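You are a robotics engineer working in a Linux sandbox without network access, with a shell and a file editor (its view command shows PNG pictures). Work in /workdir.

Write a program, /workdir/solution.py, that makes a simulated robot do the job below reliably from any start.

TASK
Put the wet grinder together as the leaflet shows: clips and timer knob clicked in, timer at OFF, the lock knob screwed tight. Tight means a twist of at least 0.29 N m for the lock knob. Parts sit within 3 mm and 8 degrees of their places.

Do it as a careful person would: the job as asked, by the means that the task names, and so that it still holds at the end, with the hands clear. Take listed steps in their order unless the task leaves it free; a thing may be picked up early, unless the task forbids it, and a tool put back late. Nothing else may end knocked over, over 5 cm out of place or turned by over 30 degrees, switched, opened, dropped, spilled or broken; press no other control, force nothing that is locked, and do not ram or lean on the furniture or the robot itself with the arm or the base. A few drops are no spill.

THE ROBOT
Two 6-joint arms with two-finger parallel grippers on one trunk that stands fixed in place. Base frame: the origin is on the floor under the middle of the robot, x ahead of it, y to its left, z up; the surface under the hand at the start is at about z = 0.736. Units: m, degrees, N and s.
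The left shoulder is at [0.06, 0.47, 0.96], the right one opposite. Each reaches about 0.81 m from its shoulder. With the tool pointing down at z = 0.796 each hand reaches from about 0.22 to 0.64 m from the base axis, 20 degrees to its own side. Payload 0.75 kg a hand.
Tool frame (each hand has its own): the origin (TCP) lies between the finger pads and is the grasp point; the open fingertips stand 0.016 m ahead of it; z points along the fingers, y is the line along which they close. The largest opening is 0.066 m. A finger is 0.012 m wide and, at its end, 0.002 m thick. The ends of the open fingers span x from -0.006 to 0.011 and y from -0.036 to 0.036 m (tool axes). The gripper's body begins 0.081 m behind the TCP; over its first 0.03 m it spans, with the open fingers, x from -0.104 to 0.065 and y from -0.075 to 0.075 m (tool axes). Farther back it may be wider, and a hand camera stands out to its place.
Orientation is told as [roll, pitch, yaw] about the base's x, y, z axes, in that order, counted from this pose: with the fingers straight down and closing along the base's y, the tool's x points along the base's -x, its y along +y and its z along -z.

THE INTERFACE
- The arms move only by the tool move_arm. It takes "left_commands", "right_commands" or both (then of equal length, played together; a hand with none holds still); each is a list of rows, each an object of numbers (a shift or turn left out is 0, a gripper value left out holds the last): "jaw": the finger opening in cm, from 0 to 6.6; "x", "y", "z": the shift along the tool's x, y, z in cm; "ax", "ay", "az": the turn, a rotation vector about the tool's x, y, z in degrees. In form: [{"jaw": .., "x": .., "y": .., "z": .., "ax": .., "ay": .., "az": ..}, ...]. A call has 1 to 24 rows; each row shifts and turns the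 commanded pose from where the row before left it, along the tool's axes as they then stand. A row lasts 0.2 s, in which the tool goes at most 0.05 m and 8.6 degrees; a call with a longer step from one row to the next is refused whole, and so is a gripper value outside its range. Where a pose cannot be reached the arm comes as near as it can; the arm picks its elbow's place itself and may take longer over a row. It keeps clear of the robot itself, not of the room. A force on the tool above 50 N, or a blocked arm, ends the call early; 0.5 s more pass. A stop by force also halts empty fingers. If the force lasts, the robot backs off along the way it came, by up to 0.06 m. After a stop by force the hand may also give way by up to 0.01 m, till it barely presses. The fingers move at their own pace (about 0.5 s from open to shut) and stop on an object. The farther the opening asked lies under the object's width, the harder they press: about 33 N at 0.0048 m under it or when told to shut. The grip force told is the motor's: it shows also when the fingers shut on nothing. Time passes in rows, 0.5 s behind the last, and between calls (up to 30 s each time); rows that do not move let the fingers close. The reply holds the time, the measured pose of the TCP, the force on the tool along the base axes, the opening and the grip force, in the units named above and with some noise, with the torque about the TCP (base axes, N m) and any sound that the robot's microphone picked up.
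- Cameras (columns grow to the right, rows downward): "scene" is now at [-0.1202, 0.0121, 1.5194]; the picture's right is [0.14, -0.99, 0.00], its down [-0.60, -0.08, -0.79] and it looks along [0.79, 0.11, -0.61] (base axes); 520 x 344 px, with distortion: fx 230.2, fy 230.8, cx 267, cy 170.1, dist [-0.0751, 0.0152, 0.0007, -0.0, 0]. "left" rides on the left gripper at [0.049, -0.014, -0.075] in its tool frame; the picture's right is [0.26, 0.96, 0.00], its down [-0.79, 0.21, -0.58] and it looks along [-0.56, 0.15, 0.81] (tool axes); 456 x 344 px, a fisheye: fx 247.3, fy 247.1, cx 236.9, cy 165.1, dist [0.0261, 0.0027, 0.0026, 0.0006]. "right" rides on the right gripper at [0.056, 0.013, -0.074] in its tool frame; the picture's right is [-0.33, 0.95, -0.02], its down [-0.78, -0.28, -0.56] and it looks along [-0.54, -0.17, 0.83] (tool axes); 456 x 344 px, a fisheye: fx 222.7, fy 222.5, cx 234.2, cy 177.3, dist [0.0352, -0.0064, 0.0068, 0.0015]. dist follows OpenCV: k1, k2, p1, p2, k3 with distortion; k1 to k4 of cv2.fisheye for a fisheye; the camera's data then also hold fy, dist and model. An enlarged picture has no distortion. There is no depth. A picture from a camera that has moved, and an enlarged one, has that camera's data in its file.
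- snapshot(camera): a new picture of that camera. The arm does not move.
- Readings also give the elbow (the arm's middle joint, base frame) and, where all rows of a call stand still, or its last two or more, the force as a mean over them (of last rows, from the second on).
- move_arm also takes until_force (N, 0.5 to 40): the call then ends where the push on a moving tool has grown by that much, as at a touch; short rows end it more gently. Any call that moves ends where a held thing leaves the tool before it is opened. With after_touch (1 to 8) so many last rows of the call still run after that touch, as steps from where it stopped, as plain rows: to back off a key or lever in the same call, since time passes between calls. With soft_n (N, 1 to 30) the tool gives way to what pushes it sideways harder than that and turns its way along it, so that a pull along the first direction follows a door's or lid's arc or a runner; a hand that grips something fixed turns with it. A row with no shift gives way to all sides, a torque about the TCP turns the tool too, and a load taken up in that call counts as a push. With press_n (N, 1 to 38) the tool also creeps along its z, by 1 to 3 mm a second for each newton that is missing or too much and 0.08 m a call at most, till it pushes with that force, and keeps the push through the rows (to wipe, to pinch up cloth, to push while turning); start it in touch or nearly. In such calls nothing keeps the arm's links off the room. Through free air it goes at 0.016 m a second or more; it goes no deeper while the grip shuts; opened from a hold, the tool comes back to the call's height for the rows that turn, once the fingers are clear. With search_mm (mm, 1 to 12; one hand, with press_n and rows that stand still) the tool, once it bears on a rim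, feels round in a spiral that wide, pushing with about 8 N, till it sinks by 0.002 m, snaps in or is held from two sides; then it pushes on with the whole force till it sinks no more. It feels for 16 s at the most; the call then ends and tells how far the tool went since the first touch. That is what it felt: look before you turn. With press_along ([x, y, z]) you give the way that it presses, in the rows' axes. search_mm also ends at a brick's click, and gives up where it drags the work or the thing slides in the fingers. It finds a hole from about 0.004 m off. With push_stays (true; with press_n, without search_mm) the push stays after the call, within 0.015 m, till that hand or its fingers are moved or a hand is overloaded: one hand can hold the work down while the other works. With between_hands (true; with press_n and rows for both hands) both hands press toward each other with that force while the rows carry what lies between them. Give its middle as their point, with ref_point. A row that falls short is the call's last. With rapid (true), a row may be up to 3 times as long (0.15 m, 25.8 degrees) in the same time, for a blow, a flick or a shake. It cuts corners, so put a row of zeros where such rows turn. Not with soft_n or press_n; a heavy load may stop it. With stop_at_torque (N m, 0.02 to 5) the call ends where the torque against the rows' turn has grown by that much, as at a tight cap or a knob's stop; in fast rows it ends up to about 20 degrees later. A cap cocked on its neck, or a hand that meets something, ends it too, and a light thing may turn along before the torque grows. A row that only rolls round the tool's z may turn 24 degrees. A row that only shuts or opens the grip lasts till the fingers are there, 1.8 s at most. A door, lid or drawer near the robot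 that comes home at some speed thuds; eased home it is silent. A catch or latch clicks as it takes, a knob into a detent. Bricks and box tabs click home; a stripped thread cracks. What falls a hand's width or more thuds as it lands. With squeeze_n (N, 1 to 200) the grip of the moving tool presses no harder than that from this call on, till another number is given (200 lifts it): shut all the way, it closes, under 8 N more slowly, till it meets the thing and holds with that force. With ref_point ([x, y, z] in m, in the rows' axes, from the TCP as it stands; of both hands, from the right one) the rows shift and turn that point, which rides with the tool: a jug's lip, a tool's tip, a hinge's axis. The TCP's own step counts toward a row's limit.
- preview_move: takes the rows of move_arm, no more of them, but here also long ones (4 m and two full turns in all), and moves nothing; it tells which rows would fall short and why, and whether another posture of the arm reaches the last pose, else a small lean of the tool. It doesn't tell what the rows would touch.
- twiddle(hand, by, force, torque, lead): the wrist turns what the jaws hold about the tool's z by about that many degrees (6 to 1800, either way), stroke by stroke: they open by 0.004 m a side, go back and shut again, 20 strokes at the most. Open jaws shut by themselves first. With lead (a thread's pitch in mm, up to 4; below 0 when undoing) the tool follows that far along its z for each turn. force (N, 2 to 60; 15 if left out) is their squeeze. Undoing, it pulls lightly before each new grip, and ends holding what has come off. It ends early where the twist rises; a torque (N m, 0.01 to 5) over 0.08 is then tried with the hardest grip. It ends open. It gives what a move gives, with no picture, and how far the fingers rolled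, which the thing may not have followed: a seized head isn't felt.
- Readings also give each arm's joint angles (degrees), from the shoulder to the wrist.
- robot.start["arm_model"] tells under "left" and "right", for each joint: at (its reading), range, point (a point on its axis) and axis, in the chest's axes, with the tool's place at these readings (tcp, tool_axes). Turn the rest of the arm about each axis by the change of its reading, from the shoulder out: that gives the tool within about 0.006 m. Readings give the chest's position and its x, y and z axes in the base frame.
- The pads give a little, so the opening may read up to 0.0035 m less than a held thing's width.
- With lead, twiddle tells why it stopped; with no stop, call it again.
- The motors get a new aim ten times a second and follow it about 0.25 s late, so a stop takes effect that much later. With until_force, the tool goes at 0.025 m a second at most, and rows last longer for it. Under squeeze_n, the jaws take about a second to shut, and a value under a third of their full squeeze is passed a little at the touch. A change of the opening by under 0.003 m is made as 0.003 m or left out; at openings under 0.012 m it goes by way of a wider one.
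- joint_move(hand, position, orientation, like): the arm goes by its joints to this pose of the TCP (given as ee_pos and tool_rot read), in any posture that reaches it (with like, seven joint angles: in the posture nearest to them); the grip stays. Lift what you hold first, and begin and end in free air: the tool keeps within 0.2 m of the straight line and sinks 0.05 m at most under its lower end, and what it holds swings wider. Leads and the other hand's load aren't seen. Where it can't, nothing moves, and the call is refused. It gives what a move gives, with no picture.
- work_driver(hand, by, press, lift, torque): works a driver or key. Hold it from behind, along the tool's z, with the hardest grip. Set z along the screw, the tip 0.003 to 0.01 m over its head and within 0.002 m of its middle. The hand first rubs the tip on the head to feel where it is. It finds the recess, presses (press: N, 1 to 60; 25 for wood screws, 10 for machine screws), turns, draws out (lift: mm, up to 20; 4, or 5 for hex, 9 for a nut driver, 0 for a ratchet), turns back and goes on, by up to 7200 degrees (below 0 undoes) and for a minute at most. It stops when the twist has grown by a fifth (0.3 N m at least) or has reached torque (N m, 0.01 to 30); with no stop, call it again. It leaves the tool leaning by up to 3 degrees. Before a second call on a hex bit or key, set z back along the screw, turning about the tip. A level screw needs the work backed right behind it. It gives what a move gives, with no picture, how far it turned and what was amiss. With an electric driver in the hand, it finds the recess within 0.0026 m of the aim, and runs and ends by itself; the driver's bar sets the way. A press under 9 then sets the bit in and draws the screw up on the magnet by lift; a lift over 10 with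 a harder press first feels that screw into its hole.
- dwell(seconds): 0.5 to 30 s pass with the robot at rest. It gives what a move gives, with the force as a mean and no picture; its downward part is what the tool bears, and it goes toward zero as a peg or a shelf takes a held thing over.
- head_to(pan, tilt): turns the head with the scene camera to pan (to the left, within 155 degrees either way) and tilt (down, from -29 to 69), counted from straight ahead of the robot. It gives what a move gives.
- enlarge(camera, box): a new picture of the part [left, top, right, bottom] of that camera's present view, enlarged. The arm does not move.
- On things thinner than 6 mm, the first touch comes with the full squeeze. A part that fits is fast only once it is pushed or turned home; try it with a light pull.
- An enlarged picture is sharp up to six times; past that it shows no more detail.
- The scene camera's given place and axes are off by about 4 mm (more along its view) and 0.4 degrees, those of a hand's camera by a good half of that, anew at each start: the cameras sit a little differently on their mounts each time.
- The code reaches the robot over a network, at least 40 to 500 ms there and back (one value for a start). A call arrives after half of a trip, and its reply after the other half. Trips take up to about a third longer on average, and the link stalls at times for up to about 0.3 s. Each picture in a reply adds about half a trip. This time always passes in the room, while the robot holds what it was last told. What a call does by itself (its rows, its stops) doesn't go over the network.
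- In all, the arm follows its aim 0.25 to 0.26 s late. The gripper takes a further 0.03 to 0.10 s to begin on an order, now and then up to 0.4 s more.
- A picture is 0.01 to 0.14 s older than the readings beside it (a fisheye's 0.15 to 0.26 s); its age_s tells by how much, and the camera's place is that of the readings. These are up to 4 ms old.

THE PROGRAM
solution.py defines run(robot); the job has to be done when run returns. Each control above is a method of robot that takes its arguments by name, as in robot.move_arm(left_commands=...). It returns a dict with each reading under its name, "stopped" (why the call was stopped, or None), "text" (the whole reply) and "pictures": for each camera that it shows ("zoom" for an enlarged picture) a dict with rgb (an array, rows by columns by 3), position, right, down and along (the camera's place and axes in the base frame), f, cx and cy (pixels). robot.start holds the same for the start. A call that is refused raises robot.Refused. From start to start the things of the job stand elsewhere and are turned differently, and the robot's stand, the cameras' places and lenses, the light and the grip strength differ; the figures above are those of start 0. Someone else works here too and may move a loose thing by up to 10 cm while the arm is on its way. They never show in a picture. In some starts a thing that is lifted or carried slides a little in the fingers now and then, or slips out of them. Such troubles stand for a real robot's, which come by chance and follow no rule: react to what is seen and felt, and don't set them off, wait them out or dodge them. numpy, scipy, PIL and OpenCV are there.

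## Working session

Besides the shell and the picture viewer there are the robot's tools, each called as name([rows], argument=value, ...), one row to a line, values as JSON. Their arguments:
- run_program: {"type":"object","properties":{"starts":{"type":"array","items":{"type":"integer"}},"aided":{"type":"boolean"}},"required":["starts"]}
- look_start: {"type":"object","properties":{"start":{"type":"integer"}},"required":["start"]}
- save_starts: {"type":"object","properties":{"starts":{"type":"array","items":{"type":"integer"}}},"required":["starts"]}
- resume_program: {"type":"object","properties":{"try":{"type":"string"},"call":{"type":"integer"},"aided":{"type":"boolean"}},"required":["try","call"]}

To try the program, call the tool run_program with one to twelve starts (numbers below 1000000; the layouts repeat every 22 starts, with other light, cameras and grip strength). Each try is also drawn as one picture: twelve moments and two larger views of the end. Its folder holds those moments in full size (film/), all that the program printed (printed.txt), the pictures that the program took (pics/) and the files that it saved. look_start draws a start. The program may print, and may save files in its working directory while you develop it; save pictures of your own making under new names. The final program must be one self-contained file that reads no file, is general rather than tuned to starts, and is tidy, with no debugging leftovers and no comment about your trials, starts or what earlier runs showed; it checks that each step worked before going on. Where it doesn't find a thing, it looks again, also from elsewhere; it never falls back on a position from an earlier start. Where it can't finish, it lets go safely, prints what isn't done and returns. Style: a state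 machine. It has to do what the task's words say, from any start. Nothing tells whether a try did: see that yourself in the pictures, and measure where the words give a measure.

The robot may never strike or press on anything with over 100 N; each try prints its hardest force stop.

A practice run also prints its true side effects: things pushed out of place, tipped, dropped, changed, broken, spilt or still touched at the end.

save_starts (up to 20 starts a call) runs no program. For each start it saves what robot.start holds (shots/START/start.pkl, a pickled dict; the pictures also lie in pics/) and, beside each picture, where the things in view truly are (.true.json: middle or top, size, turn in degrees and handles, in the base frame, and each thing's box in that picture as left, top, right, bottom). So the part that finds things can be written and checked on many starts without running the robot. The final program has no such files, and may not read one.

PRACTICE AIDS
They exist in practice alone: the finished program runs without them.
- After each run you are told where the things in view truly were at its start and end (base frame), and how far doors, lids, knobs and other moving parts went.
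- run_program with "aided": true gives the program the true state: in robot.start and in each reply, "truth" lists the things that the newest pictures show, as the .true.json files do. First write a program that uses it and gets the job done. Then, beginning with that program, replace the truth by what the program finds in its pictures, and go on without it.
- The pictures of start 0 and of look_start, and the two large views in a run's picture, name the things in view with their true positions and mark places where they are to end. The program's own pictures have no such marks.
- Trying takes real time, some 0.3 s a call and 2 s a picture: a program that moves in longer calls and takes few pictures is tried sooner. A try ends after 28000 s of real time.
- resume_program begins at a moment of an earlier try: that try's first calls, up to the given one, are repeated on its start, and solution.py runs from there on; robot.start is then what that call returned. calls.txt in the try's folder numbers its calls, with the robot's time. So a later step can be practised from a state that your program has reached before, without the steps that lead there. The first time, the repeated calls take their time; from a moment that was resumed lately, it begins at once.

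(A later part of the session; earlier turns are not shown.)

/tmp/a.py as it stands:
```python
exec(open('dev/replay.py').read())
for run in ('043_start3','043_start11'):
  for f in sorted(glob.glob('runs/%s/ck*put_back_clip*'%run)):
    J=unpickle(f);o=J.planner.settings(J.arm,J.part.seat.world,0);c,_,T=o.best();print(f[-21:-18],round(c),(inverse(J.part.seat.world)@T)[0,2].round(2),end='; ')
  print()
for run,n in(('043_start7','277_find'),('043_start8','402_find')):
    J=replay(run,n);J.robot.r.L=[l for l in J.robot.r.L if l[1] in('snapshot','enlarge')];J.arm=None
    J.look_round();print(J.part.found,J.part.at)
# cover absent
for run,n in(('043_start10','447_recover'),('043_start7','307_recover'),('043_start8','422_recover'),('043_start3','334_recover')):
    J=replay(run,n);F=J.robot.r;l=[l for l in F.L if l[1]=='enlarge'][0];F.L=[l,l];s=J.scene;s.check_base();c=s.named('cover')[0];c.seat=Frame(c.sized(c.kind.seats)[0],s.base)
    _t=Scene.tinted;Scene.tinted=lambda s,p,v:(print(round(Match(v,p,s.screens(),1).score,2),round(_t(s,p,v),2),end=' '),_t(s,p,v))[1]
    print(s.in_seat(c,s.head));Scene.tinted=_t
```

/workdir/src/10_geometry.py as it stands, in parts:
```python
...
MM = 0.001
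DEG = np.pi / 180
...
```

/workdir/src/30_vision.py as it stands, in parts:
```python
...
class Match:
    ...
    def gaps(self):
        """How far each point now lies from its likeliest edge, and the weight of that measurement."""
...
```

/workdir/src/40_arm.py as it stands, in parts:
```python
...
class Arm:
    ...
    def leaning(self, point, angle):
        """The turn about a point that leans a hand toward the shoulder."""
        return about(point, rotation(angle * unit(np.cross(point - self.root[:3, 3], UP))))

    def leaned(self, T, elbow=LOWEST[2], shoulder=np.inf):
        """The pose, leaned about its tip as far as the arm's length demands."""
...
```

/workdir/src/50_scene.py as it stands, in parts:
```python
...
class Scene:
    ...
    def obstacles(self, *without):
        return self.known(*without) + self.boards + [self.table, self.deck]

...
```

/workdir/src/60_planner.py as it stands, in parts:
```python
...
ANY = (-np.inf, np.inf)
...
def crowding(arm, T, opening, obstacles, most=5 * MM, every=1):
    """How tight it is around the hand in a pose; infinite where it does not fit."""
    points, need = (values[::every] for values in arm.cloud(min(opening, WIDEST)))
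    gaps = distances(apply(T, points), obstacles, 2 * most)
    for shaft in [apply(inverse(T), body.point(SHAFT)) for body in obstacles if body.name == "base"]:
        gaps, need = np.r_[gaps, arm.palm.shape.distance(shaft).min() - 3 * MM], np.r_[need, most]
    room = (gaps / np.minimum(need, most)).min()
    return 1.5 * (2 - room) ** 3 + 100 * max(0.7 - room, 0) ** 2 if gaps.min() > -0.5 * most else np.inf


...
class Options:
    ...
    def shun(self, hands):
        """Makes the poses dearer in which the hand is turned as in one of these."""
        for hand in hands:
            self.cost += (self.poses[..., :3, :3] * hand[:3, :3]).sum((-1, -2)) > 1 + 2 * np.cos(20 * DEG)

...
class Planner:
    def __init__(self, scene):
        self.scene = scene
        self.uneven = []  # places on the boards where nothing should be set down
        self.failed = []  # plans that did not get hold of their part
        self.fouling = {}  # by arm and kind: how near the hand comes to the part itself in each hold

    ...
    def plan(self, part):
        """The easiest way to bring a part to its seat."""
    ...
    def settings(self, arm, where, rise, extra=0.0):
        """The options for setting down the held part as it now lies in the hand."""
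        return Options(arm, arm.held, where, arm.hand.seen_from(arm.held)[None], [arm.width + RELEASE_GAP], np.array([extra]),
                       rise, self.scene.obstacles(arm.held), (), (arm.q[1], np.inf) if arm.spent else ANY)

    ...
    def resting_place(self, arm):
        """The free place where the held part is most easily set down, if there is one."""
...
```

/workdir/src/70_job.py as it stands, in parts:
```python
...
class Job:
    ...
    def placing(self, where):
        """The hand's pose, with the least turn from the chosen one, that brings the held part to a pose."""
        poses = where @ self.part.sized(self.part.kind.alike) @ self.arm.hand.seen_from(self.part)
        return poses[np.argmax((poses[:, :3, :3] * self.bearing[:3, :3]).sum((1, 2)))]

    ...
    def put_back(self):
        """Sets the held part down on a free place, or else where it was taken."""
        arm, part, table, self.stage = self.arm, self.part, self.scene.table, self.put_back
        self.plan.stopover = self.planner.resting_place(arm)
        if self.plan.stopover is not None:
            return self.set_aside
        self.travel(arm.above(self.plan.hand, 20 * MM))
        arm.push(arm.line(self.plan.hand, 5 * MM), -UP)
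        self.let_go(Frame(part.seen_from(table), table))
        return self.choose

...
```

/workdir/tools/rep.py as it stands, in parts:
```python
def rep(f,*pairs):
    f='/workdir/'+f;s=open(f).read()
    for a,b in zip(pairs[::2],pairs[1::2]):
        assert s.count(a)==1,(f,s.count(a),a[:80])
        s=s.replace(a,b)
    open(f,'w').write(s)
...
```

```bash
cd /workdir && cat > /tmp/e.py <<'E'
from rep import rep,between
rep('src/60_planner.py','room = (gaps / np.minimum(need, most)).min()','room = min((gaps / np.minimum(need, most)).min(), gaps.min() / MM)',
'''                       rise, self.scene.obstacles(arm.held), (), (arm.q[1], np.inf) if arm.spent else ANY)''',
'''                       rise, self.scene.obstacles(arm.held), [(4, 0, arm.leaning(where[:3, 3], 4 * DEG))],
                       (arm.q[1], np.inf) if arm.spent else ANY)''',
'self.cost += (self.poses[..., :3, :3] * hand[:3, :3]).sum((-1, -2)) > 1 + 2 * np.cos(20 * DEG)','self.cost += 2 * ((self.poses[..., :3, :3] * hand[:3, :3]).sum((-1, -2)) > 1 + 2 * np.cos(20 * DEG))',
'# plans that did not get hold of their part','# plans that did not work out')
rep('src/70_job.py','''        return poses[np.argmax((poses[:, :3, :3] * self.bearing[:3, :3]).sum((1, 2)))]''',
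'''        return self.arm.leaned(poses[np.argmax((poses[:, :3, :3] * self.bearing[:3, :3]).sum((1, 2)))], 33 * DEG)''',
'''        self.plan.stopover = self.planner.resting_place(arm)''','''        self.planner.failed.append(self.plan)
        self.plan.stopover = self.planner.resting_place(arm)''')
E
PYTHONPATH=tools python /tmp/e.py; python /tmp/a.py; RUN=042 bash tools/simall.sh | cut -c1-420
```

```text
286 129 0.53; 403 193 0.21; 440 229 0.23; 473 144 0.21; 497 164 0.24; 
220 8 0.46; 238 7 0.47; 259 13 0.47; 292 6 0.48; 307 124 0.53; 324 9 0.46; 343 101 0.46; 374 7 0.47; 411 8 0.46; 
True [0.532 0.416 0.744]
True [0.506 0.494 0.756]
0.62 0.55 True
0.49 0.46 False
0.56 0.42 False
0.4 0.62 False
0 D [0.6, 0.625] coup:r1.1/35 drum:l1.4/22 coll:r0.8/25 crad:r0.8/35 turnr-60 ston:r5.8/26(7s) turnl-130 turnr-30 ston:r4.1/18 clip:r9.3/0> turnr45 clip:l2.1/58 clip:r9.5/0> turnl-120 clip:l2.0/58 wipe:r0.1/15 turnl120 wipe:r3.5/20 turnr-5 slee:r1.7/45 wash:r0.9/25 lock:r1.0/30 cove:l2.0/45 time:r0.4/15
1 D [0.599, 0.592] coup:r1.4/35 drum:l1.9/22 coll:r0.4/20 crad:r0.6/30 ston:r2.7/16(6s) turnr105 ston:r1.8/16 clip:r9.4/30>(5s) clip:r1.9/58 clip:r10.7/30> turnr75 clip:l2.1/58 wipe:r3.4/20 turnr-90 wipe:r0.1/10 turnr90 slee:r1.5/45 wash:r0.5/20 lock:r0.5/20 cove:l0.6/30 time:r6.6/10> time:l1.6/35
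2 D [0.6, 0.598] coup:r1.3/35 drum:l2.3/35 coll:r0.4/20 crad:r0.4/25 turnr-30 ston:r2.6/20(5s) turnr120 ston:r3.1/16 clip:r2.0/4 clip:r10.4/30>(5s) clip:r2.3/58 wipe:r1.8/35 wipe:r0.3/15 turnr-90 slee:l35.3/55 wash:r0.5/20 lock:r0.5/20 cove:l0.4/25 time:r0.5/15
3 D [0.57, 0.617] coup:r1.2/35 drum:l0.5/17 coll:r0.7/25 crad:r0.5/25 turnr-30 ston:r3.2/17(5s) turnr30 ston:r3.8/28 clip:r10.4/30>(10s) clip:l2.6/58 turnl-15 clip:r3.6/32 turnr60 wipe:r1.2/30 wipe:r0.1/10 ?sleeve wash:r1.0/25 lock:r0.9/25 cove:l1.0/35 time:r0.2/10
4 D [0.595, 0.6] coup:r1.4/35 drum:l2.4/20 coll:r0.4/20 crad:r0.5/25 turnr-30 ston:r1.8/16(7s) turnr130 ston:r3.2/20 clip:r9.0/10>(14s) clip:r2.9/58 clip:r11.0/10>(9s) turnr-120 clip:r2.7/58 wipe:r0.9/20 turnr-75 wipe:r0.2/10 turnr-85 slee:l3.3/46 wash:r0.6/20 lock:r0.5/20 cove:l0.4/25 time:r0.4/15
5 D [0.566, 0.594] coup:r1.4/35 drum:l0.4/17 coll:r0.4/20 crad:r0.3/20 ston:r2.3/16(5s) ston:r3.4/27 clip:r9.0/10>(20s) clip:r2.8/58 clip:r10.8/20>(9s) turnr90 clip:r2.8/58 wipe:r0.1/10 wipe:r1.3/35 turnr-90 slee:l0.1/15 wash:r0.6/20 lock:r0.5/20 cove:l0.1/15 time:r0.4/15
6 D [0.585, 0.601] coup:r1.3/35 drum:l1.5/20 coll:r0.5/20 crad:r0.4/25 ston:r3.0/17(7s) ston:r3.5/25 clip:r20.6/40>(15s) clip:r6.2/62 clip:r11.0/30>(6s) clip:l2.4/58 wipe:r0.9/20 turnr-75 wipe:r0.5/10 turnr75 slee:l0.3/15 wash:r0.7/20 lock:r0.7/20 cove:l0.3/20 time:r0.3/10
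7 D [0.599, 0.579] coup:r1.3/35 drum:l1.7/32 coll:r0.3/15 crad:r0.5/25 ston:r1.7/20(5s) ston:r2.3/19 clip:r11.2/10>(11s) clip:r4.7/58 clip:r0.1/8 wipe:r3.1/5 wipe:r0.8/20 slee:r6.1/36 wash:r0.4/15 lock:r0.3/15 cove:l0.4/20 time:r7.3/5> time:l2.3/35
8 D [0.512, 0.654] coup:r1.2/35 drum:l0.3/7 coll:r1.4/35 crad:r1.2/35 turnl-30 ston:r11.0/19(7s) turnl-45 ston:r11.6/28 clip:r12.0/50>(5s) clip:l2.9/58 clip:r11.2/30>(5s) clip:l4.3/58 wipe:r3.5/50 wipe:r2.2/25 turnl75 slee:l1.1/50 wash:r1.4/35 lock:r1.4/35 cove:l0.0/5 time:r0.2/10
9 D [0.602, 0.573] coup:r1.5/35 drum:l2.4/25 coll:r0.4/15 crad:r0.3/15 ston:r1.8/16(6s) turnr120 ston:r1.3/12 clip:r0.1/8 clip:r1.0/28 wipe:r0.1/5 wipe:r1.0/25 turnr60 slee:r0.7/66 wash:r0.6/15 lock:r0.4/15 cove:l0.4/25 time:r0.2/10
10 D [0.624, 0.521] coup:r1.6/35 drum:l6.6/32 coll:r0.0/5 crad:r0.0/5 ston:r1.5/16(7s) ston:r1.7/8 clip:r9.0/20>(15s) clip:r2.3/70 clip:r9.6/20>(8s) clip:r2.7/62 wipe:r0.1/5 wipe:r0.9/0 slee:l0.6/25 wash:r0.1/0 lock:r0.1/5 cove:l2.5/50 time:r0.3/15
11 D [0.62, 0.615] coup:r1.3/35 drum:l2.4/28 coll:r0.8/25 crad:r0.5/25 turnr-45 ston:r2.7/17(7s) turnr115 turnr60 ston:r2.8/17 clip:r11.1/10>(8s) turnr15 clip:r4.0/58 clip:r13.1/10>(5s) turnl-115 turnr-60 clip:r4.5/58 turnr30 wipe:r0.4/15 turnr-105 wipe:r0.6/10 turnr-75 slee:l0.5/25 wash:r0.9/25 lock:r0.9/25 cove:l0.9/35 time:r0.4/15
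```

```bash
cd /workdir && wc -l src/* && cat src/70_job.py
```

```text
   285 src/10_geometry.py
   190 src/20_models.py
   382 src/30_vision.py
   299 src/40_arm.py
   385 src/50_scene.py
   413 src/60_planner.py
   598 src/70_job.py
  2552 total


# ---------------------------------------------------------------- the job

PATIENCE = 10  # setbacks allowed for one part
TIGHT = 0.29  # N m: the twist that the lock knob needs
FULL_SQUEEZE = 200


def note(*words):
    pass


class Job:
    """A state machine: each state is a method that does one step, checks it and returns the next state."""

    def __init__(self, robot):
        self.robot = robot
        self.belief = Belief()
        self.arms = [Arm(robot, side, self.belief) for side in ("left", "right")]
        self.scene = Scene(robot, self.belief, self.arms)
        self.planner = Planner(self.scene)
        self.todo = self.scene.parts[1:]
        self.stage = self.survey  # the state from which the work is taken up again after a setback
        self.arm = self.plan = None
        self.bearing = None  # the pose of the hand that was chosen for setting the held part down
        self.spin = 0.0  # the turn that the cradle or the lock knob is to get
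        self.setbacks = self.rounds = self.presses = self.pulls = self.retries = 0

    @property
    def part(self):
        return self.todo[0]

    def run(self, state=None):
        state = state or self.survey
        while state and self.setbacks < PATIENCE + 7:
            try:
                state = self.step(state)
            except (Trouble, self.robot.Refused) as trouble:
                print(trouble)
                self.setbacks += 1
                state = self.recover if self.setbacks < PATIENCE + 4 else self.give_up
        print("Not put on: " + ", ".join(part.name for part in self.todo) if self.todo else "The grinder is put together.")

    def step(self, state):
        return state()

    # moves and looks that several states use

    @staticmethod
    def home(arm):
        return tool_pose((0.25, arm.sign * 0.44, 1.08), 0, 0)

    def nearer(self, point):
        return self.arms[int(point[1] < self.scene.base.at[1])]

    def use(self, arm):
        """Only one arm is over the table at a time."""
        if self.arm not in (None, arm):
            self.travel(self.home(self.arm), lift=HOVER)
            self.arm.jump(self.arm.joints(self.home(self.arm)))
        self.arm = arm

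    def travel(self, goal, jaw=None, lift=0.0):
        way = self.planner.route(self.arm, goal, lift)
        self.arm.follow(np.vstack([way, way[-1:]]), jaw=jaw, jaw_row=len(way) // 2)

    def rise(self, by=HOVER, **how):
        self.arm.slide(self.arm.above(self.arm.hand.world, by), **how)

    def look(self, *lead, view=None):
        """Looks from the working hand; tells whether the first of the given parts is where it was expected."""
        amiss = self.scene.look(self.arm, lead, view)
        return not any((self.scene.base if part.done else part) in amiss for part in lead[:1])

    def peer(self, target, distance, turn=0, tilt=5, spin=0):
        """Turns the working hand's camera on a place; tells whether the arm could."""
        arm, camera = self.arm, self.arm.camera.T
        R = tool_pose(target, heading_of(target - arm.root[:3, 3]) + turn * DEG, tilt * DEG)[:3, :3] @ rot_z(spin * DEG)
        goal = arm.leaned(pose(target - R @ (camera[:3, 3] + distance * camera[:3, 2]), R), 35 * DEG)
        free = leeway(arm.joints(goal)) > 0 and crowding(arm, goal, WIDEST, self.scene.obstacles()) == 0
        if free:
            self.travel(goal, jaw=WIDEST)
        return free

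    def miss(self, goal):
        """Where the fingertips are against where a pose would have them."""
        return apply(self.arm.hand.world, FINGERTIP) - apply(goal, FINGERTIP)

    def settle(self, goal, tolerance=1.3 * MM, tries=3):
        for _ in range(tries):
            aim = self.arm.spared(goal)
            turn = np.linalg.norm(difference(aim, self.arm.hand.world)[3:])
            if np.linalg.norm(self.miss(aim) * [1, 1, 0.5]) < tolerance and turn < DEG:
                return
            self.correct(aim)

    def correct(self, goal):
        self.travel(goal) if self.arm.load > LIGHT or self.arm.q[2] < 44 * DEG else self.arm.slide(goal)

    def jolt(self):
        """After a touch, the base may have slid, and the cradle turned if the hand is near it."""
        self.belief.loosen(self.scene.base, spread((1, 1, 0), (0, 0, 0.4)))
        if self.scene.cradle.done and np.linalg.norm((self.arm.hand.at - self.scene.base.at) * FLAT) < 0.095:
            self.belief.loosen(self.scene.cradle, spread((0.3, 0.3, 0), (0.3, 0.3, 5)))

    def close_on(self, plan, squeeze=FULL_SQUEEZE):
        """Comes down on a part from above, after a last look, and shuts the fingers on it."""
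        self.use(plan.arm)
        arm, part = plan.arm, plan.part
        clear = apply(part.world, part.cloud())[:, 2].max() + 12 * MM - apply(plan.hand, FINGERTIP)[2]
        for height in sorted({max(clear, HOVER), np.clip(clear, HOVER, 50 * MM)}, reverse=True):
            self.travel(plan.over(height), jaw=plan.width + PICK_GAP)
            if not self.scene.inspect(arm, part):
                part.lose()
                raise Trouble(f"the {part.name} is not where it was")
            if (np.abs(difference(part.world @ plan.grip, plan.hand)) > spread(30, (8, 8, 25))).any():
                raise Trouble(f"the {part.name} lies another way")
        self.settle(plan.over(HOVER), 4 * MM, 1)
        arm.slide(plan.over(0.5 * MM))
        self.grasp(plan, squeeze)

    def grasp(self, plan, squeeze):
        arm, part, goal = plan.arm, plan.part, plan.over(0)
        threaded = part.name == "lock knob" and part.seated()
        tolerance = (2.5 if threaded else 1.5) * MM
        self.settle(goal, tolerance, 2)
        note("at grip", self.miss(goal) / MM)
        if np.linalg.norm(self.miss(goal)) < 3 * tolerance:
            arm.set_jaw(0, squeeze_n=squeeze)
            note("width", arm.width / MM, plan.width / MM)
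            if -5 * MM < arm.width - plan.width < 3 * MM:
                return
            part.lose()
        raise Trouble(f"the fingers did not get hold of the {part.name}")

    def check_held(self):
        if abs(self.arm.width - self.plan.width) > 6 * MM:
            self.arm.held, self.stage = None, self.choose
            self.part.lose()
            raise Trouble(f"the {self.part.name} has slipped out of the fingers")

    def look_at_held(self):
        """Sees where the grinder stands and how the part lies in the fingers; tells whether that could be made out."""
        arm, part, scene = self.arm, self.part, self.scene
        self.check_held()
        eye, lead = scene.eyes[arm], (part, part.seat.parent)
        view = eye.whole()
        self.belief.loosen(arm.grip, spread((1.2, 0.2, 1.2), (1, 1 if part.name == "clip" else 4, 1)))
        amiss = scene.look(arm, lead, view)
        if part in amiss:
            self.belief.loosen(arm.grip, spread((5, 0.3, 5), (4, 15, 4)))
        if scene.base in amiss:
            scene.check_base()
        if part in amiss or scene.base in amiss:
            amiss = scene.look(arm, lead, view)
        if part.name == "clip" and part not in amiss:
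            self.belief.loosen(arm.grip, spread((0.5, 0.1, 0.5), (0.3, 2, 0.3)))
            self.look(part, view=eye.close_up(part.middle, 0.035))
        return part not in amiss

    def destination(self):
        """The held part's seat, a little aside after a failed try. A clip is to lean on its stone and not away."""
        part = self.part
        lean = pose((-0.5 * MM, 0, 0)) @ about(0.012 * UP, rot_y(-3 * DEG)) if part.name == "clip" else np.eye(4)
        return shifted(part.seat.world @ lean, 0.9 * MM * rot_z(2.4 * self.setbacks)[0] * (self.setbacks > 1))

    def placing(self, where):
        """The hand's pose, with the least turn from the chosen one, that brings the held part to a pose."""
        poses = where @ self.part.sized(self.part.kind.alike) @ self.arm.hand.seen_from(self.part)
        return self.arm.leaned(poses[np.argmax((poses[:, :3, :3] * self.bearing[:3, :3]).sum((1, 2)))], 33 * DEG)

    def let_go(self, place):
        """Leaves the held part at a place and looks whether it stays there."""
        arm, part = self.arm, self.part
        play, proud = (1.5, part.kind.proud) if place is part.seat else (20, 0)
        offset = np.clip(part.offset(place), -spread((play, play, 0), (0, 0, 180)), spread((play, play, proud), (0, 0, 180)))
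        doubt = spread((1.5, 0.5, 0.7), 1) if part.name == "clip" and proud else spread((1.5, 1.5, 0.2 + proud / 5), (0.5, 0.5, 2))
        self.belief.put(part, place.parent, nudged(place.T, offset), doubt)
        if part.mass < HEAVY:
            arm.relax()
        arm.held, self.stage = None, self.choose
        arm.follow(arm.q[None], jaw=self.plan.width + RELEASE_GAP, free=False)
        self.jolt()
        for _ in range(2):
            self.rise()
            if self.scene.inspect(arm, part, place.parent):
                return
        part.lose()

    def lower(self, goal, room, step):
        """Lowers the held part to a pose; tells whether it got there.

        Where it catches, a weighty part is wiggled, and a light one is raised and tried a little aside.
        """
        arm, aim = self.arm, goal
        for attempt in range(3 if arm.load > LIGHT else 7):
            height = self.miss(goal)[2]
            if attempt and arm.load > LIGHT:
                touching, radius = shifted(goal, (height - MM) * UP), 1.2 * MM * attempt
                arm.push(np.array([arm.joints(arm.swayed(touching, radius * way)) for way in Round.spokes(1, 0.8)]), -UP)
            elif attempt:
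                aim = shifted(goal, 1.5 * MM * rot_z(2.4 * attempt)[0])
                arm.push(arm.line(shifted(aim, (height + 5 * MM) * UP), 3 * MM), 0)
            arm.push(arm.line(shifted(aim, -2 * MM * UP), step), -2 * UP)
            note("insert", attempt, self.miss(goal) / MM, arm.force)
            if self.miss(goal)[2] < room:
                return True
        return False

    def skew(self):
        """How far the cradle is turned from where the leaflet shows it."""
        return self.scene.cradle.offset(self.scene.cradle.seat)[5]

    def swing(self, start, angle):
        """Postures that take the hand from a pose round the shaft."""
        hub = self.scene.base.point(SHAFT_TIP * MM * UP)
        shares = eased(int(abs(angle) / (7 * DEG)) + 3)
        return np.array([self.arm.joints(about(hub, rot_z(share * angle)) @ start) for share in shares])

    def press(self, goal):
        """Presses down harder and harder till something snaps."""
        arm, before = self.arm, 4
        for force in (14, 21, 27, 32, 37, 42, 46):
            q = arm.joints(shifted(goal, self.miss(goal)[2] * UP))
            arm.push(np.array([q, q]), np.outer([(before + force) / 2, force], -UP))
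            note("press", force, self.miss(goal) / MM, arm.force)
            before = force
            if arm.snapped or arm.aim is None or np.linalg.norm(arm.force) > 44 or np.linalg.norm(self.miss(goal)) > 9 * MM:
                break
        self.part.fast = arm.snapped
        arm.relax()

    # states: getting ready

    def survey(self):
        for arm in self.arms:
            self.scene.calibrate_camera(arm)
            arm.jump(arm.joints(self.home(arm)))
        self.scene.survey()
        self.planner.uneven = [stone.at for stone in self.scene.named("stone")]
        return self.calibrate

    def calibrate(self):
        """Learns how each hand truly stands against its readings from looks at the things on the table."""
        scene, self.stage = self.scene, self.calibrate
        for arm in self.arms:
            self.use(arm)
            near = np.mean([p.at for p in scene.known(scene.base) if arm.sign * p.at[1] > 0] or [scene.sides[arm]], axis=0)
            top = scene.base.point(BASE_TOP * MM * UP) if scene.base.found else scene.sides[arm] * [1, 0, 1.1]
            for view in ((near, 0.33, 0, -10), (near, 0.3, 50, 20, 70), (near, 0.3, -50, 20, -70), (top, 0.32, 0, 10)):
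                if self.peer(*view):
                    self.look()
        return self.pull_base if scene.base.found else self.finish

    def pull_base(self):
        """Draws the base by its shaft toward the table's edge, where the hands can reach down into the drum."""
        base, self.stage = self.scene.base, self.pull_base
        shift = self.planner.base_shift(0.012 * (self.pulls > 0)) if self.pulls < 6 else None
        plan = shift is not None and self.planner.pulling(shift, self.arm)
        if not plan:
            self.setbacks, self.stage = 0, self.choose
            return self.choose
        self.pulls += 1
        self.close_on(plan)
        arm, before = self.arm, base.at
        self.tow(plan, shift)
        arm.set_jaw(plan.width + 2 * PICK_GAP)
        self.jolt()
        arm.slide(shifted(arm.hand.world, 0.02 * UP - 0.07 * arm.hand.world[:3, 2]), 25 * MM)
        if not self.look(base):
            raise Trouble("the base has not followed the hand")
        self.pulls += 3 * (np.linalg.norm(base.at - before) < 10 * MM)
        return self.pull_base

    def tow(self, plan, shift):
        """Draws the base step by step; where it lags behind, harder and with a little lift."""
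        arm, base, reach, extra = self.arm, self.scene.base, 25 * MM, np.zeros(3)
        for k in range(7):
            step = shift * min(1, reach / np.linalg.norm(shift))
            before, way = arm.tip(arm.hand.world), self.planner.towing(arm, step)
            if len(way) < 4:
                return
            arm.push(way, 12 * unit(step) + extra + max(extra @ unit(step), 0) * UP, gentle=True)
            note("force", arm.force, arm.q / DEG)
            arm.relax()
            after, lost = arm.tip(arm.hand.world), arm.width < plan.width - 5 * MM
            moved, lag = (after - before) * FLAT, (arm.tip(arm.pose_at(way[-1])) - after) * FLAT
            reach, extra = 25 * MM + np.linalg.norm(moved), np.clip(extra + 0.35 * lag / MM, -6, 6)
            base.T = shifted(base.T, moved / (1 + lost))
            self.belief.loosen(base, spread([4, 4, 0] + lost * np.abs(moved) / (3 * MM), (0, 0, 4)))
            self.look(base)
            note("pulled", arm.side, step / MM, moved / MM, extra, yaw_of(base.world) / DEG)
            shift = self.planner.base_shift(0.008)
            if shift is None or lost or k and np.linalg.norm(moved) < 3 * MM:
                return

    # states: one part after the other

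    def choose(self):
        """Decides what the next part of the leaflet needs."""
        self.rounds, self.stage = self.rounds + 1, self.choose
        if not self.todo or self.rounds > 3 * PATIENCE or self.setbacks > PATIENCE:
            return self.finish
        part = self.part
        if not part.found:
            return self.find
        if part.seated() and self.presses < 2:
            return {"clip": self.click, "timer knob": self.click, "lock knob": self.screw}.get(part.name, self.tick_off)
        if part.name == "sleeve" and abs(self.skew()) > 4 * DEG:
            self.spin = -self.skew()
            return self.turn_cradle
        taken = [other.seat.T for other in self.scene.named(part.name) if other.done]
        plans = []
        for T in part.sized(part.kind.seats):
            if not any(np.allclose(T, other, atol=0.01) for other in taken):
                part.seat = Frame(T, self.scene.named(part.kind.on)[0])
                plans.append(self.planner.plan(part))
        self.plan = plan = min(plans, key=lambda plan: plan.cost)
        if plan.cost > 40 * (1 + self.setbacks):
            return self.examine
        part.seat, self.spin = plan.seat, plan.spin
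        note("plan", part.name, plan.arm.side, plan.cost, 180 - tilt_of(plan.hand) / DEG, plan.stopover is not None, plan.spin / DEG)
        return self.turn_cradle if plan.spin else self.pick

    def look_round(self):
        """Looks from the head, with the hands out of the way, for all that is missing."""
        scene = self.scene
        self.use(None)
        scene.check_base()
        scene.search(scene.head, scene.overview(), scene.parts)
        return self.choose

    def find(self):
        """Looks for the missing part, first from the head and then from the hands."""
        scene, part = self.scene, self.part
        self.look_round()
        for k, target in enumerate(scene.hiding_places(part)):
            if part.found:
                break
            self.use(self.nearer(target))
            if self.peer(target, 0.32, 40 * ((k + self.setbacks) % 3 - 1), 10):
                view = scene.eyes[self.arm].whole()
                self.look(view=view)
                scene.search(scene.eyes[self.arm], view, [part])
        if not part.found:
            raise Trouble(f"the {part.name} is not to be seen")
        return self.choose

    def examine(self):
        """Takes closer looks at a part that seems to lie where no hand can take it well."""
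        part = self.part
        self.use(self.nearer(part.at))
        seen = [self.scene.inspect(self.arm, part) for turn in (-40, 40) if self.peer(part.at, 0.22, turn, 15)]
        if not (seen and all(seen)):
            part.lose()
        raise Trouble(f"no good hold brings the {part.name} to its place")

    def turn_cradle(self):
        """Turns the cradle by its hub."""
        cradle = self.scene.cradle
        plan = self.planner.stroke(cradle, self.spin, self.arm)
        note("stroke", plan.arm.side, self.spin / DEG, plan.spin / DEG, 180 - tilt_of(plan.hand) / DEG)
        self.close_on(plan)
        arm = self.arm
        before = arm.hand.world
        arm.push(self.swing(plan.over(0), plan.spin + np.sign(plan.spin) * DEG), 0)
        cradle.T = cradle.T @ pose(R=rot_z(yaw_of(arm.hand.world @ inverse(before))))
        arm.set_jaw(plan.width + PICK_GAP)
        self.rise()
        self.jolt()
        self.look(cradle)
        note("turned", self.skew() / DEG)
        return self.choose

    def pick(self):
        plan, part = self.plan, self.part
        self.planner.failed.append(plan)
        self.close_on(plan)
        self.planner.failed.remove(plan)
        arm = self.arm
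        planned = part.seen_from(arm.hand) @ plan.grip
        slid = pose((apply(planned, FINGERTIP) - FINGERTIP) * [1, 0, 1], rot_y(difference(planned, np.eye(4))[4]))
        self.belief.put(arm.grip, arm.hand, pose(FINGERTIP), spread((1, 0.4, 1), 1.5))
        self.belief.put(part, arm.grip, slid @ pose(-FINGERTIP) @ inverse(plan.grip), spread(0, 0))
        arm.held, arm.spent, arm.snapped = part, part.name == "stone", False
        part.handled, part.fast, part.lost_at_seat, part.last_seen = True, False, False, []
        plan.hand, self.presses, self.retries, self.stage = arm.hand.world, 0, 0, self.carry
        self.rise(free=arm.load < LIGHT)
        self.check_held()
        return self.carry

    def carry(self):
        arm, part = self.arm, self.part
        if self.plan.stopover is not None:
            return self.set_aside
        self.bearing = self.planner.placing(arm, part.seat.world, part.entry + 7 * MM)
        if self.bearing is None:
            return self.put_back
        if part.name == "lock knob":
            _, self.bearing, self.spin = self.planner.arc(arm, self.bearing, part.seat.at, -np.pi)
        goal = arm.above(self.bearing, self.planner.rise(part))
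        self.travel(arm.leaning(arm.tip(goal), 1.5 * DEG * arm.load) @ goal)
        return self.align

    def set_aside(self):
        """Lays the part down where it can be taken in a better hold or by the other hand."""
        arm, scene, where = self.arm, self.scene, self.plan.stopover
        self.bearing = self.planner.placing(arm, where, HOVER)
        if self.bearing is None:
            return self.put_back
        self.travel(arm.above(self.bearing, 20 * MM))
        self.look_at_held()
        arm.push(arm.line(shifted(self.placing(where), -1.5 * MM * UP), 6 * MM), -UP)
        support = scene.base if where[2, 3] > scene.base.at[2] + 0.06 else scene.table
        self.let_go(Frame(inverse(support.world) @ where, support))
        return self.choose

    def align(self):
        """Brings the held part exactly over its seat."""
        arm, part, self.stage = self.arm, self.part, self.align
        self.belief.loosen(self.scene.base, spread((0.3, 0.3, 0.1), (0, 0, 0.2)))
        if part.shape.reach > 0.12:
            self.scene.check_base()
        for _ in range(4):
            if not self.look_at_held() or self.planner.placing(arm, part.seat.world, 0) is None:
                return self.put_back
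            goal = arm.above(self.placing(self.destination()), part.entry + 7 * MM)
            twist = difference(goal, arm.hand.world)
            note("align", twist / spread(1, 1), difference(self.arm.grip.T, pose(FINGERTIP)) / spread(1, 1))
            if (np.abs(twist) < spread((4, 4, 12), 4.5)).all():
                break
            self.correct(arm.spared(goal))
        self.settle(goal, (1 + 0.5 * arm.load) * MM)
        return self.start_thread if part.name == "lock knob" else self.insert

    def insert(self):
        """Lowers the part into its seat. One that is well on its way and nearly there may slide the rest by itself."""
        arm, part = self.arm, self.part
        goal, long = self.placing(self.destination()), part.entry > 40 * MM
        short = stop_short(arm, goal, arm.width + RELEASE_GAP, self.scene.obstacles(part), part.kind.slack)[1]
        bite = (26 if long else 11) * MM
        begun = part.entry < 20 * MM or self.lower(arm.above(goal, part.entry - bite), 0.4 * bite, 4 * MM)
        down = begun and self.lower(shifted(goal, short * UP), 4 * MM, (5 + 4 * long) * MM)
        if not down and self.miss(goal)[2] > min(part.entry - 14 * MM, 0.05 + arm.load):
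            arm.push(arm.line(arm.spared(arm.above(goal, part.entry + 7 * MM)), 6 * MM), 0)
            raise Trouble(f"the {part.name} does not go into its place")
        if part.name == "timer knob":
            self.press(goal)
        return self.release

    def start_thread(self):
        """Sets the lock knob on the shaft and gives it a first turn, in which it finds the thread."""
        arm, part = self.arm, self.part
        goal = shifted(self.placing(self.destination()), (part.entry - 3 * MM) * UP)
        arm.push(arm.line(goal, 4 * MM), -4 * UP)
        arm.push(self.swing(goal, self.spin), -3 * UP)
        self.jolt()
        self.look_at_held()
        note("thread", part.offset(part.seat) / spread(1, 1))
        if part.offset(part.seat)[2] > part.entry - 2.2 * MM:
            self.rise(15 * MM)
            raise Trouble("the lock knob does not find the thread")
        return self.release

    def release(self):
        part = self.part
        self.let_go(part.seat)
        part.fast = self.arm.snapped
        note("seated", part.name, part.found, part.offset(part.seat) / spread(1, 1))
        return self.choose

    def click(self):
        """Presses a clip or the timer knob home with the shut fingertips."""
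        part = self.part
        if part.fast:
            return self.tick_off
        plan = self.planner.pressing(part, self.arm)
        if plan.spin:
            self.spin = plan.spin
            return self.turn_cradle
        self.use(plan.arm)
        arm = self.arm
        arm.snapped, self.presses = False, self.presses + 1
        self.travel(plan.over(10 * MM), jaw=0)
        self.settle(plan.over(10 * MM))
        arm.push(arm.line(plan.over(-5 * MM), 5 * MM), -4 * UP)
        self.press(plan.over(-3 * MM))
        self.rise(jaw=0.04, jaw_row=2, free=False)
        self.jolt()
        self.belief.loosen(part, spread(1, 1))
        if not (self.look(part, part.seat.parent) or part.fast):
            part.lose()
        note("clicked", part.fast, part.found, part.offset(part.seat) / spread(1, 1))
        return self.tick_off if part.fast and part.name == "clip" else self.choose

    def screw(self):
        """Turns the lock knob, stroke by stroke, till it is down on the washer and the twist has risen.

        The fingers act as a slipping clutch: they squeeze only as hard as that twist needs, which spares the thread.
        The last strokes are short, since slipping fingers creep off the knob.
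        """
        part, squeeze = self.part, 18 + 4 * self.setbacks
        plan = self.planner.stroke(part, -150 * DEG, self.arm)
        idle = [0.08 + 0.37 * np.sin(tilt_of(plan.hand))]  # twists that the joints' friction alone shows
        arm, end, twist = plan.arm, plan.turned(plan.spin), 0.0
        for stroke in range(int(12 * 2 * np.pi / abs(plan.spin))):
            angle = max(plan.spin, -DEG * (40 if twist > 0.12 else 75 if part.offset(part.seat)[2] < MM else 360))
            start = end.turned(-angle)
            if stroke:
                back = yaw_of(start.over(0) @ inverse(arm.hand.world))
                arm.follow(self.swing(start.turned(-back).over(0), back))
            (self.grasp if stroke else self.close_on)(start, squeeze)
            arm.push(self.swing(start.over(0), angle), -3 * UP * (stroke < 2))
            twist = arm.torque[2] - np.median(idle)
            if twist > 0.12:
                squeeze = min(1.3 * squeeze, FULL_SQUEEZE)
            else:
                idle.append(arm.torque[2])
            arm.set_jaw(plan.width + PICK_GAP)
            self.jolt()
            self.belief.loosen(part, spread((0, 0, 1), 0))
            if not self.look(part):
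                raise Trouble("the lock knob is not on the shaft")
            note("screw", angle / DEG, twist, np.median(idle), squeeze, part.offset(part.seat)[2] / MM)
            if twist > TIGHT * (1.2 if self.setbacks else 1.4) and part.offset(part.seat)[2] < 1.5 * MM:
                return self.tick_off
        raise Trouble("the lock knob does not get tight")

    def tick_off(self):
        part = self.todo.pop(0)
        part.done = True
        self.belief.put(part, part.seat.parent, nudged(part.seat.T, part.offset(part.seat) * [1, 1, 0, 0, 0, 1]),
                        spread((0.5, 0.5, 0.3), (0.3, 0.3, 1)))
        self.setbacks = self.rounds = self.presses = 0
        if part is self.scene.drum and self.scene.known() != self.scene.parts:
            return self.look_round
        return self.verify if part is self.scene.parts[-1] else self.choose

    def verify(self):
        """With the hands away, looks whether the loose cover has stayed on."""
        scene, cover = self.scene, self.scene.named("cover")[0]
        self.use(None)
        scene.check_base()
        if scene.in_seat(cover, scene.head):
            return self.finish
        cover.done = False
        cover.lose()
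        self.todo.append(cover)
        raise Trouble("the cover has come off")

    # states: after a setback, and at the end

    def recover(self):
        arm = self.arm
        if arm and arm.held:
            self.check_held()
            arm.spent = arm.load > LIGHT
            self.scene.check_base()
            self.jolt()
            self.retries += 1
            return self.stage if self.retries < 3 + 2 * arm.load and self.setbacks < PATIENCE else self.put_back
        if arm:
            arm.set_jaw(min(arm.width + RELEASE_GAP, WIDEST))
            self.use(None)
        if self.scene.base.found:
            self.scene.check_base()
        return self.stage

    def put_back(self):
        """Sets the held part down on a free place, or else where it was taken."""
        arm, part, table, self.stage = self.arm, self.part, self.scene.table, self.put_back
        self.planner.failed.append(self.plan)
        self.plan.stopover = self.planner.resting_place(arm)
        if self.plan.stopover is not None:
            return self.set_aside
        self.travel(arm.above(self.plan.hand, 20 * MM))
        arm.push(arm.line(self.plan.hand, 5 * MM), -UP)
        self.let_go(Frame(part.seen_from(table), table))
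        return self.choose

    def give_up(self):
        """Lowers what is still held onto whatever is under it and opens the fingers."""
        arm = self.arm
        if arm and arm.held:
            points, obstacles = apply(arm.held.world, arm.held.cloud()), self.scene.obstacles(arm.held)
            drop = next(z for z in np.arange(0, 1, 2 * MM) if distances(points - z * UP, obstacles, 2 * MM).min() < MM)
            arm.push(arm.line(shifted(arm.hand.world, -drop * UP), 8 * MM), 0)
            arm.held = None
            arm.set_jaw(arm.width + RELEASE_GAP)
        return self.finish

    def finish(self):
        self.use(None)


def run(robot):
    Job(robot).run()
```

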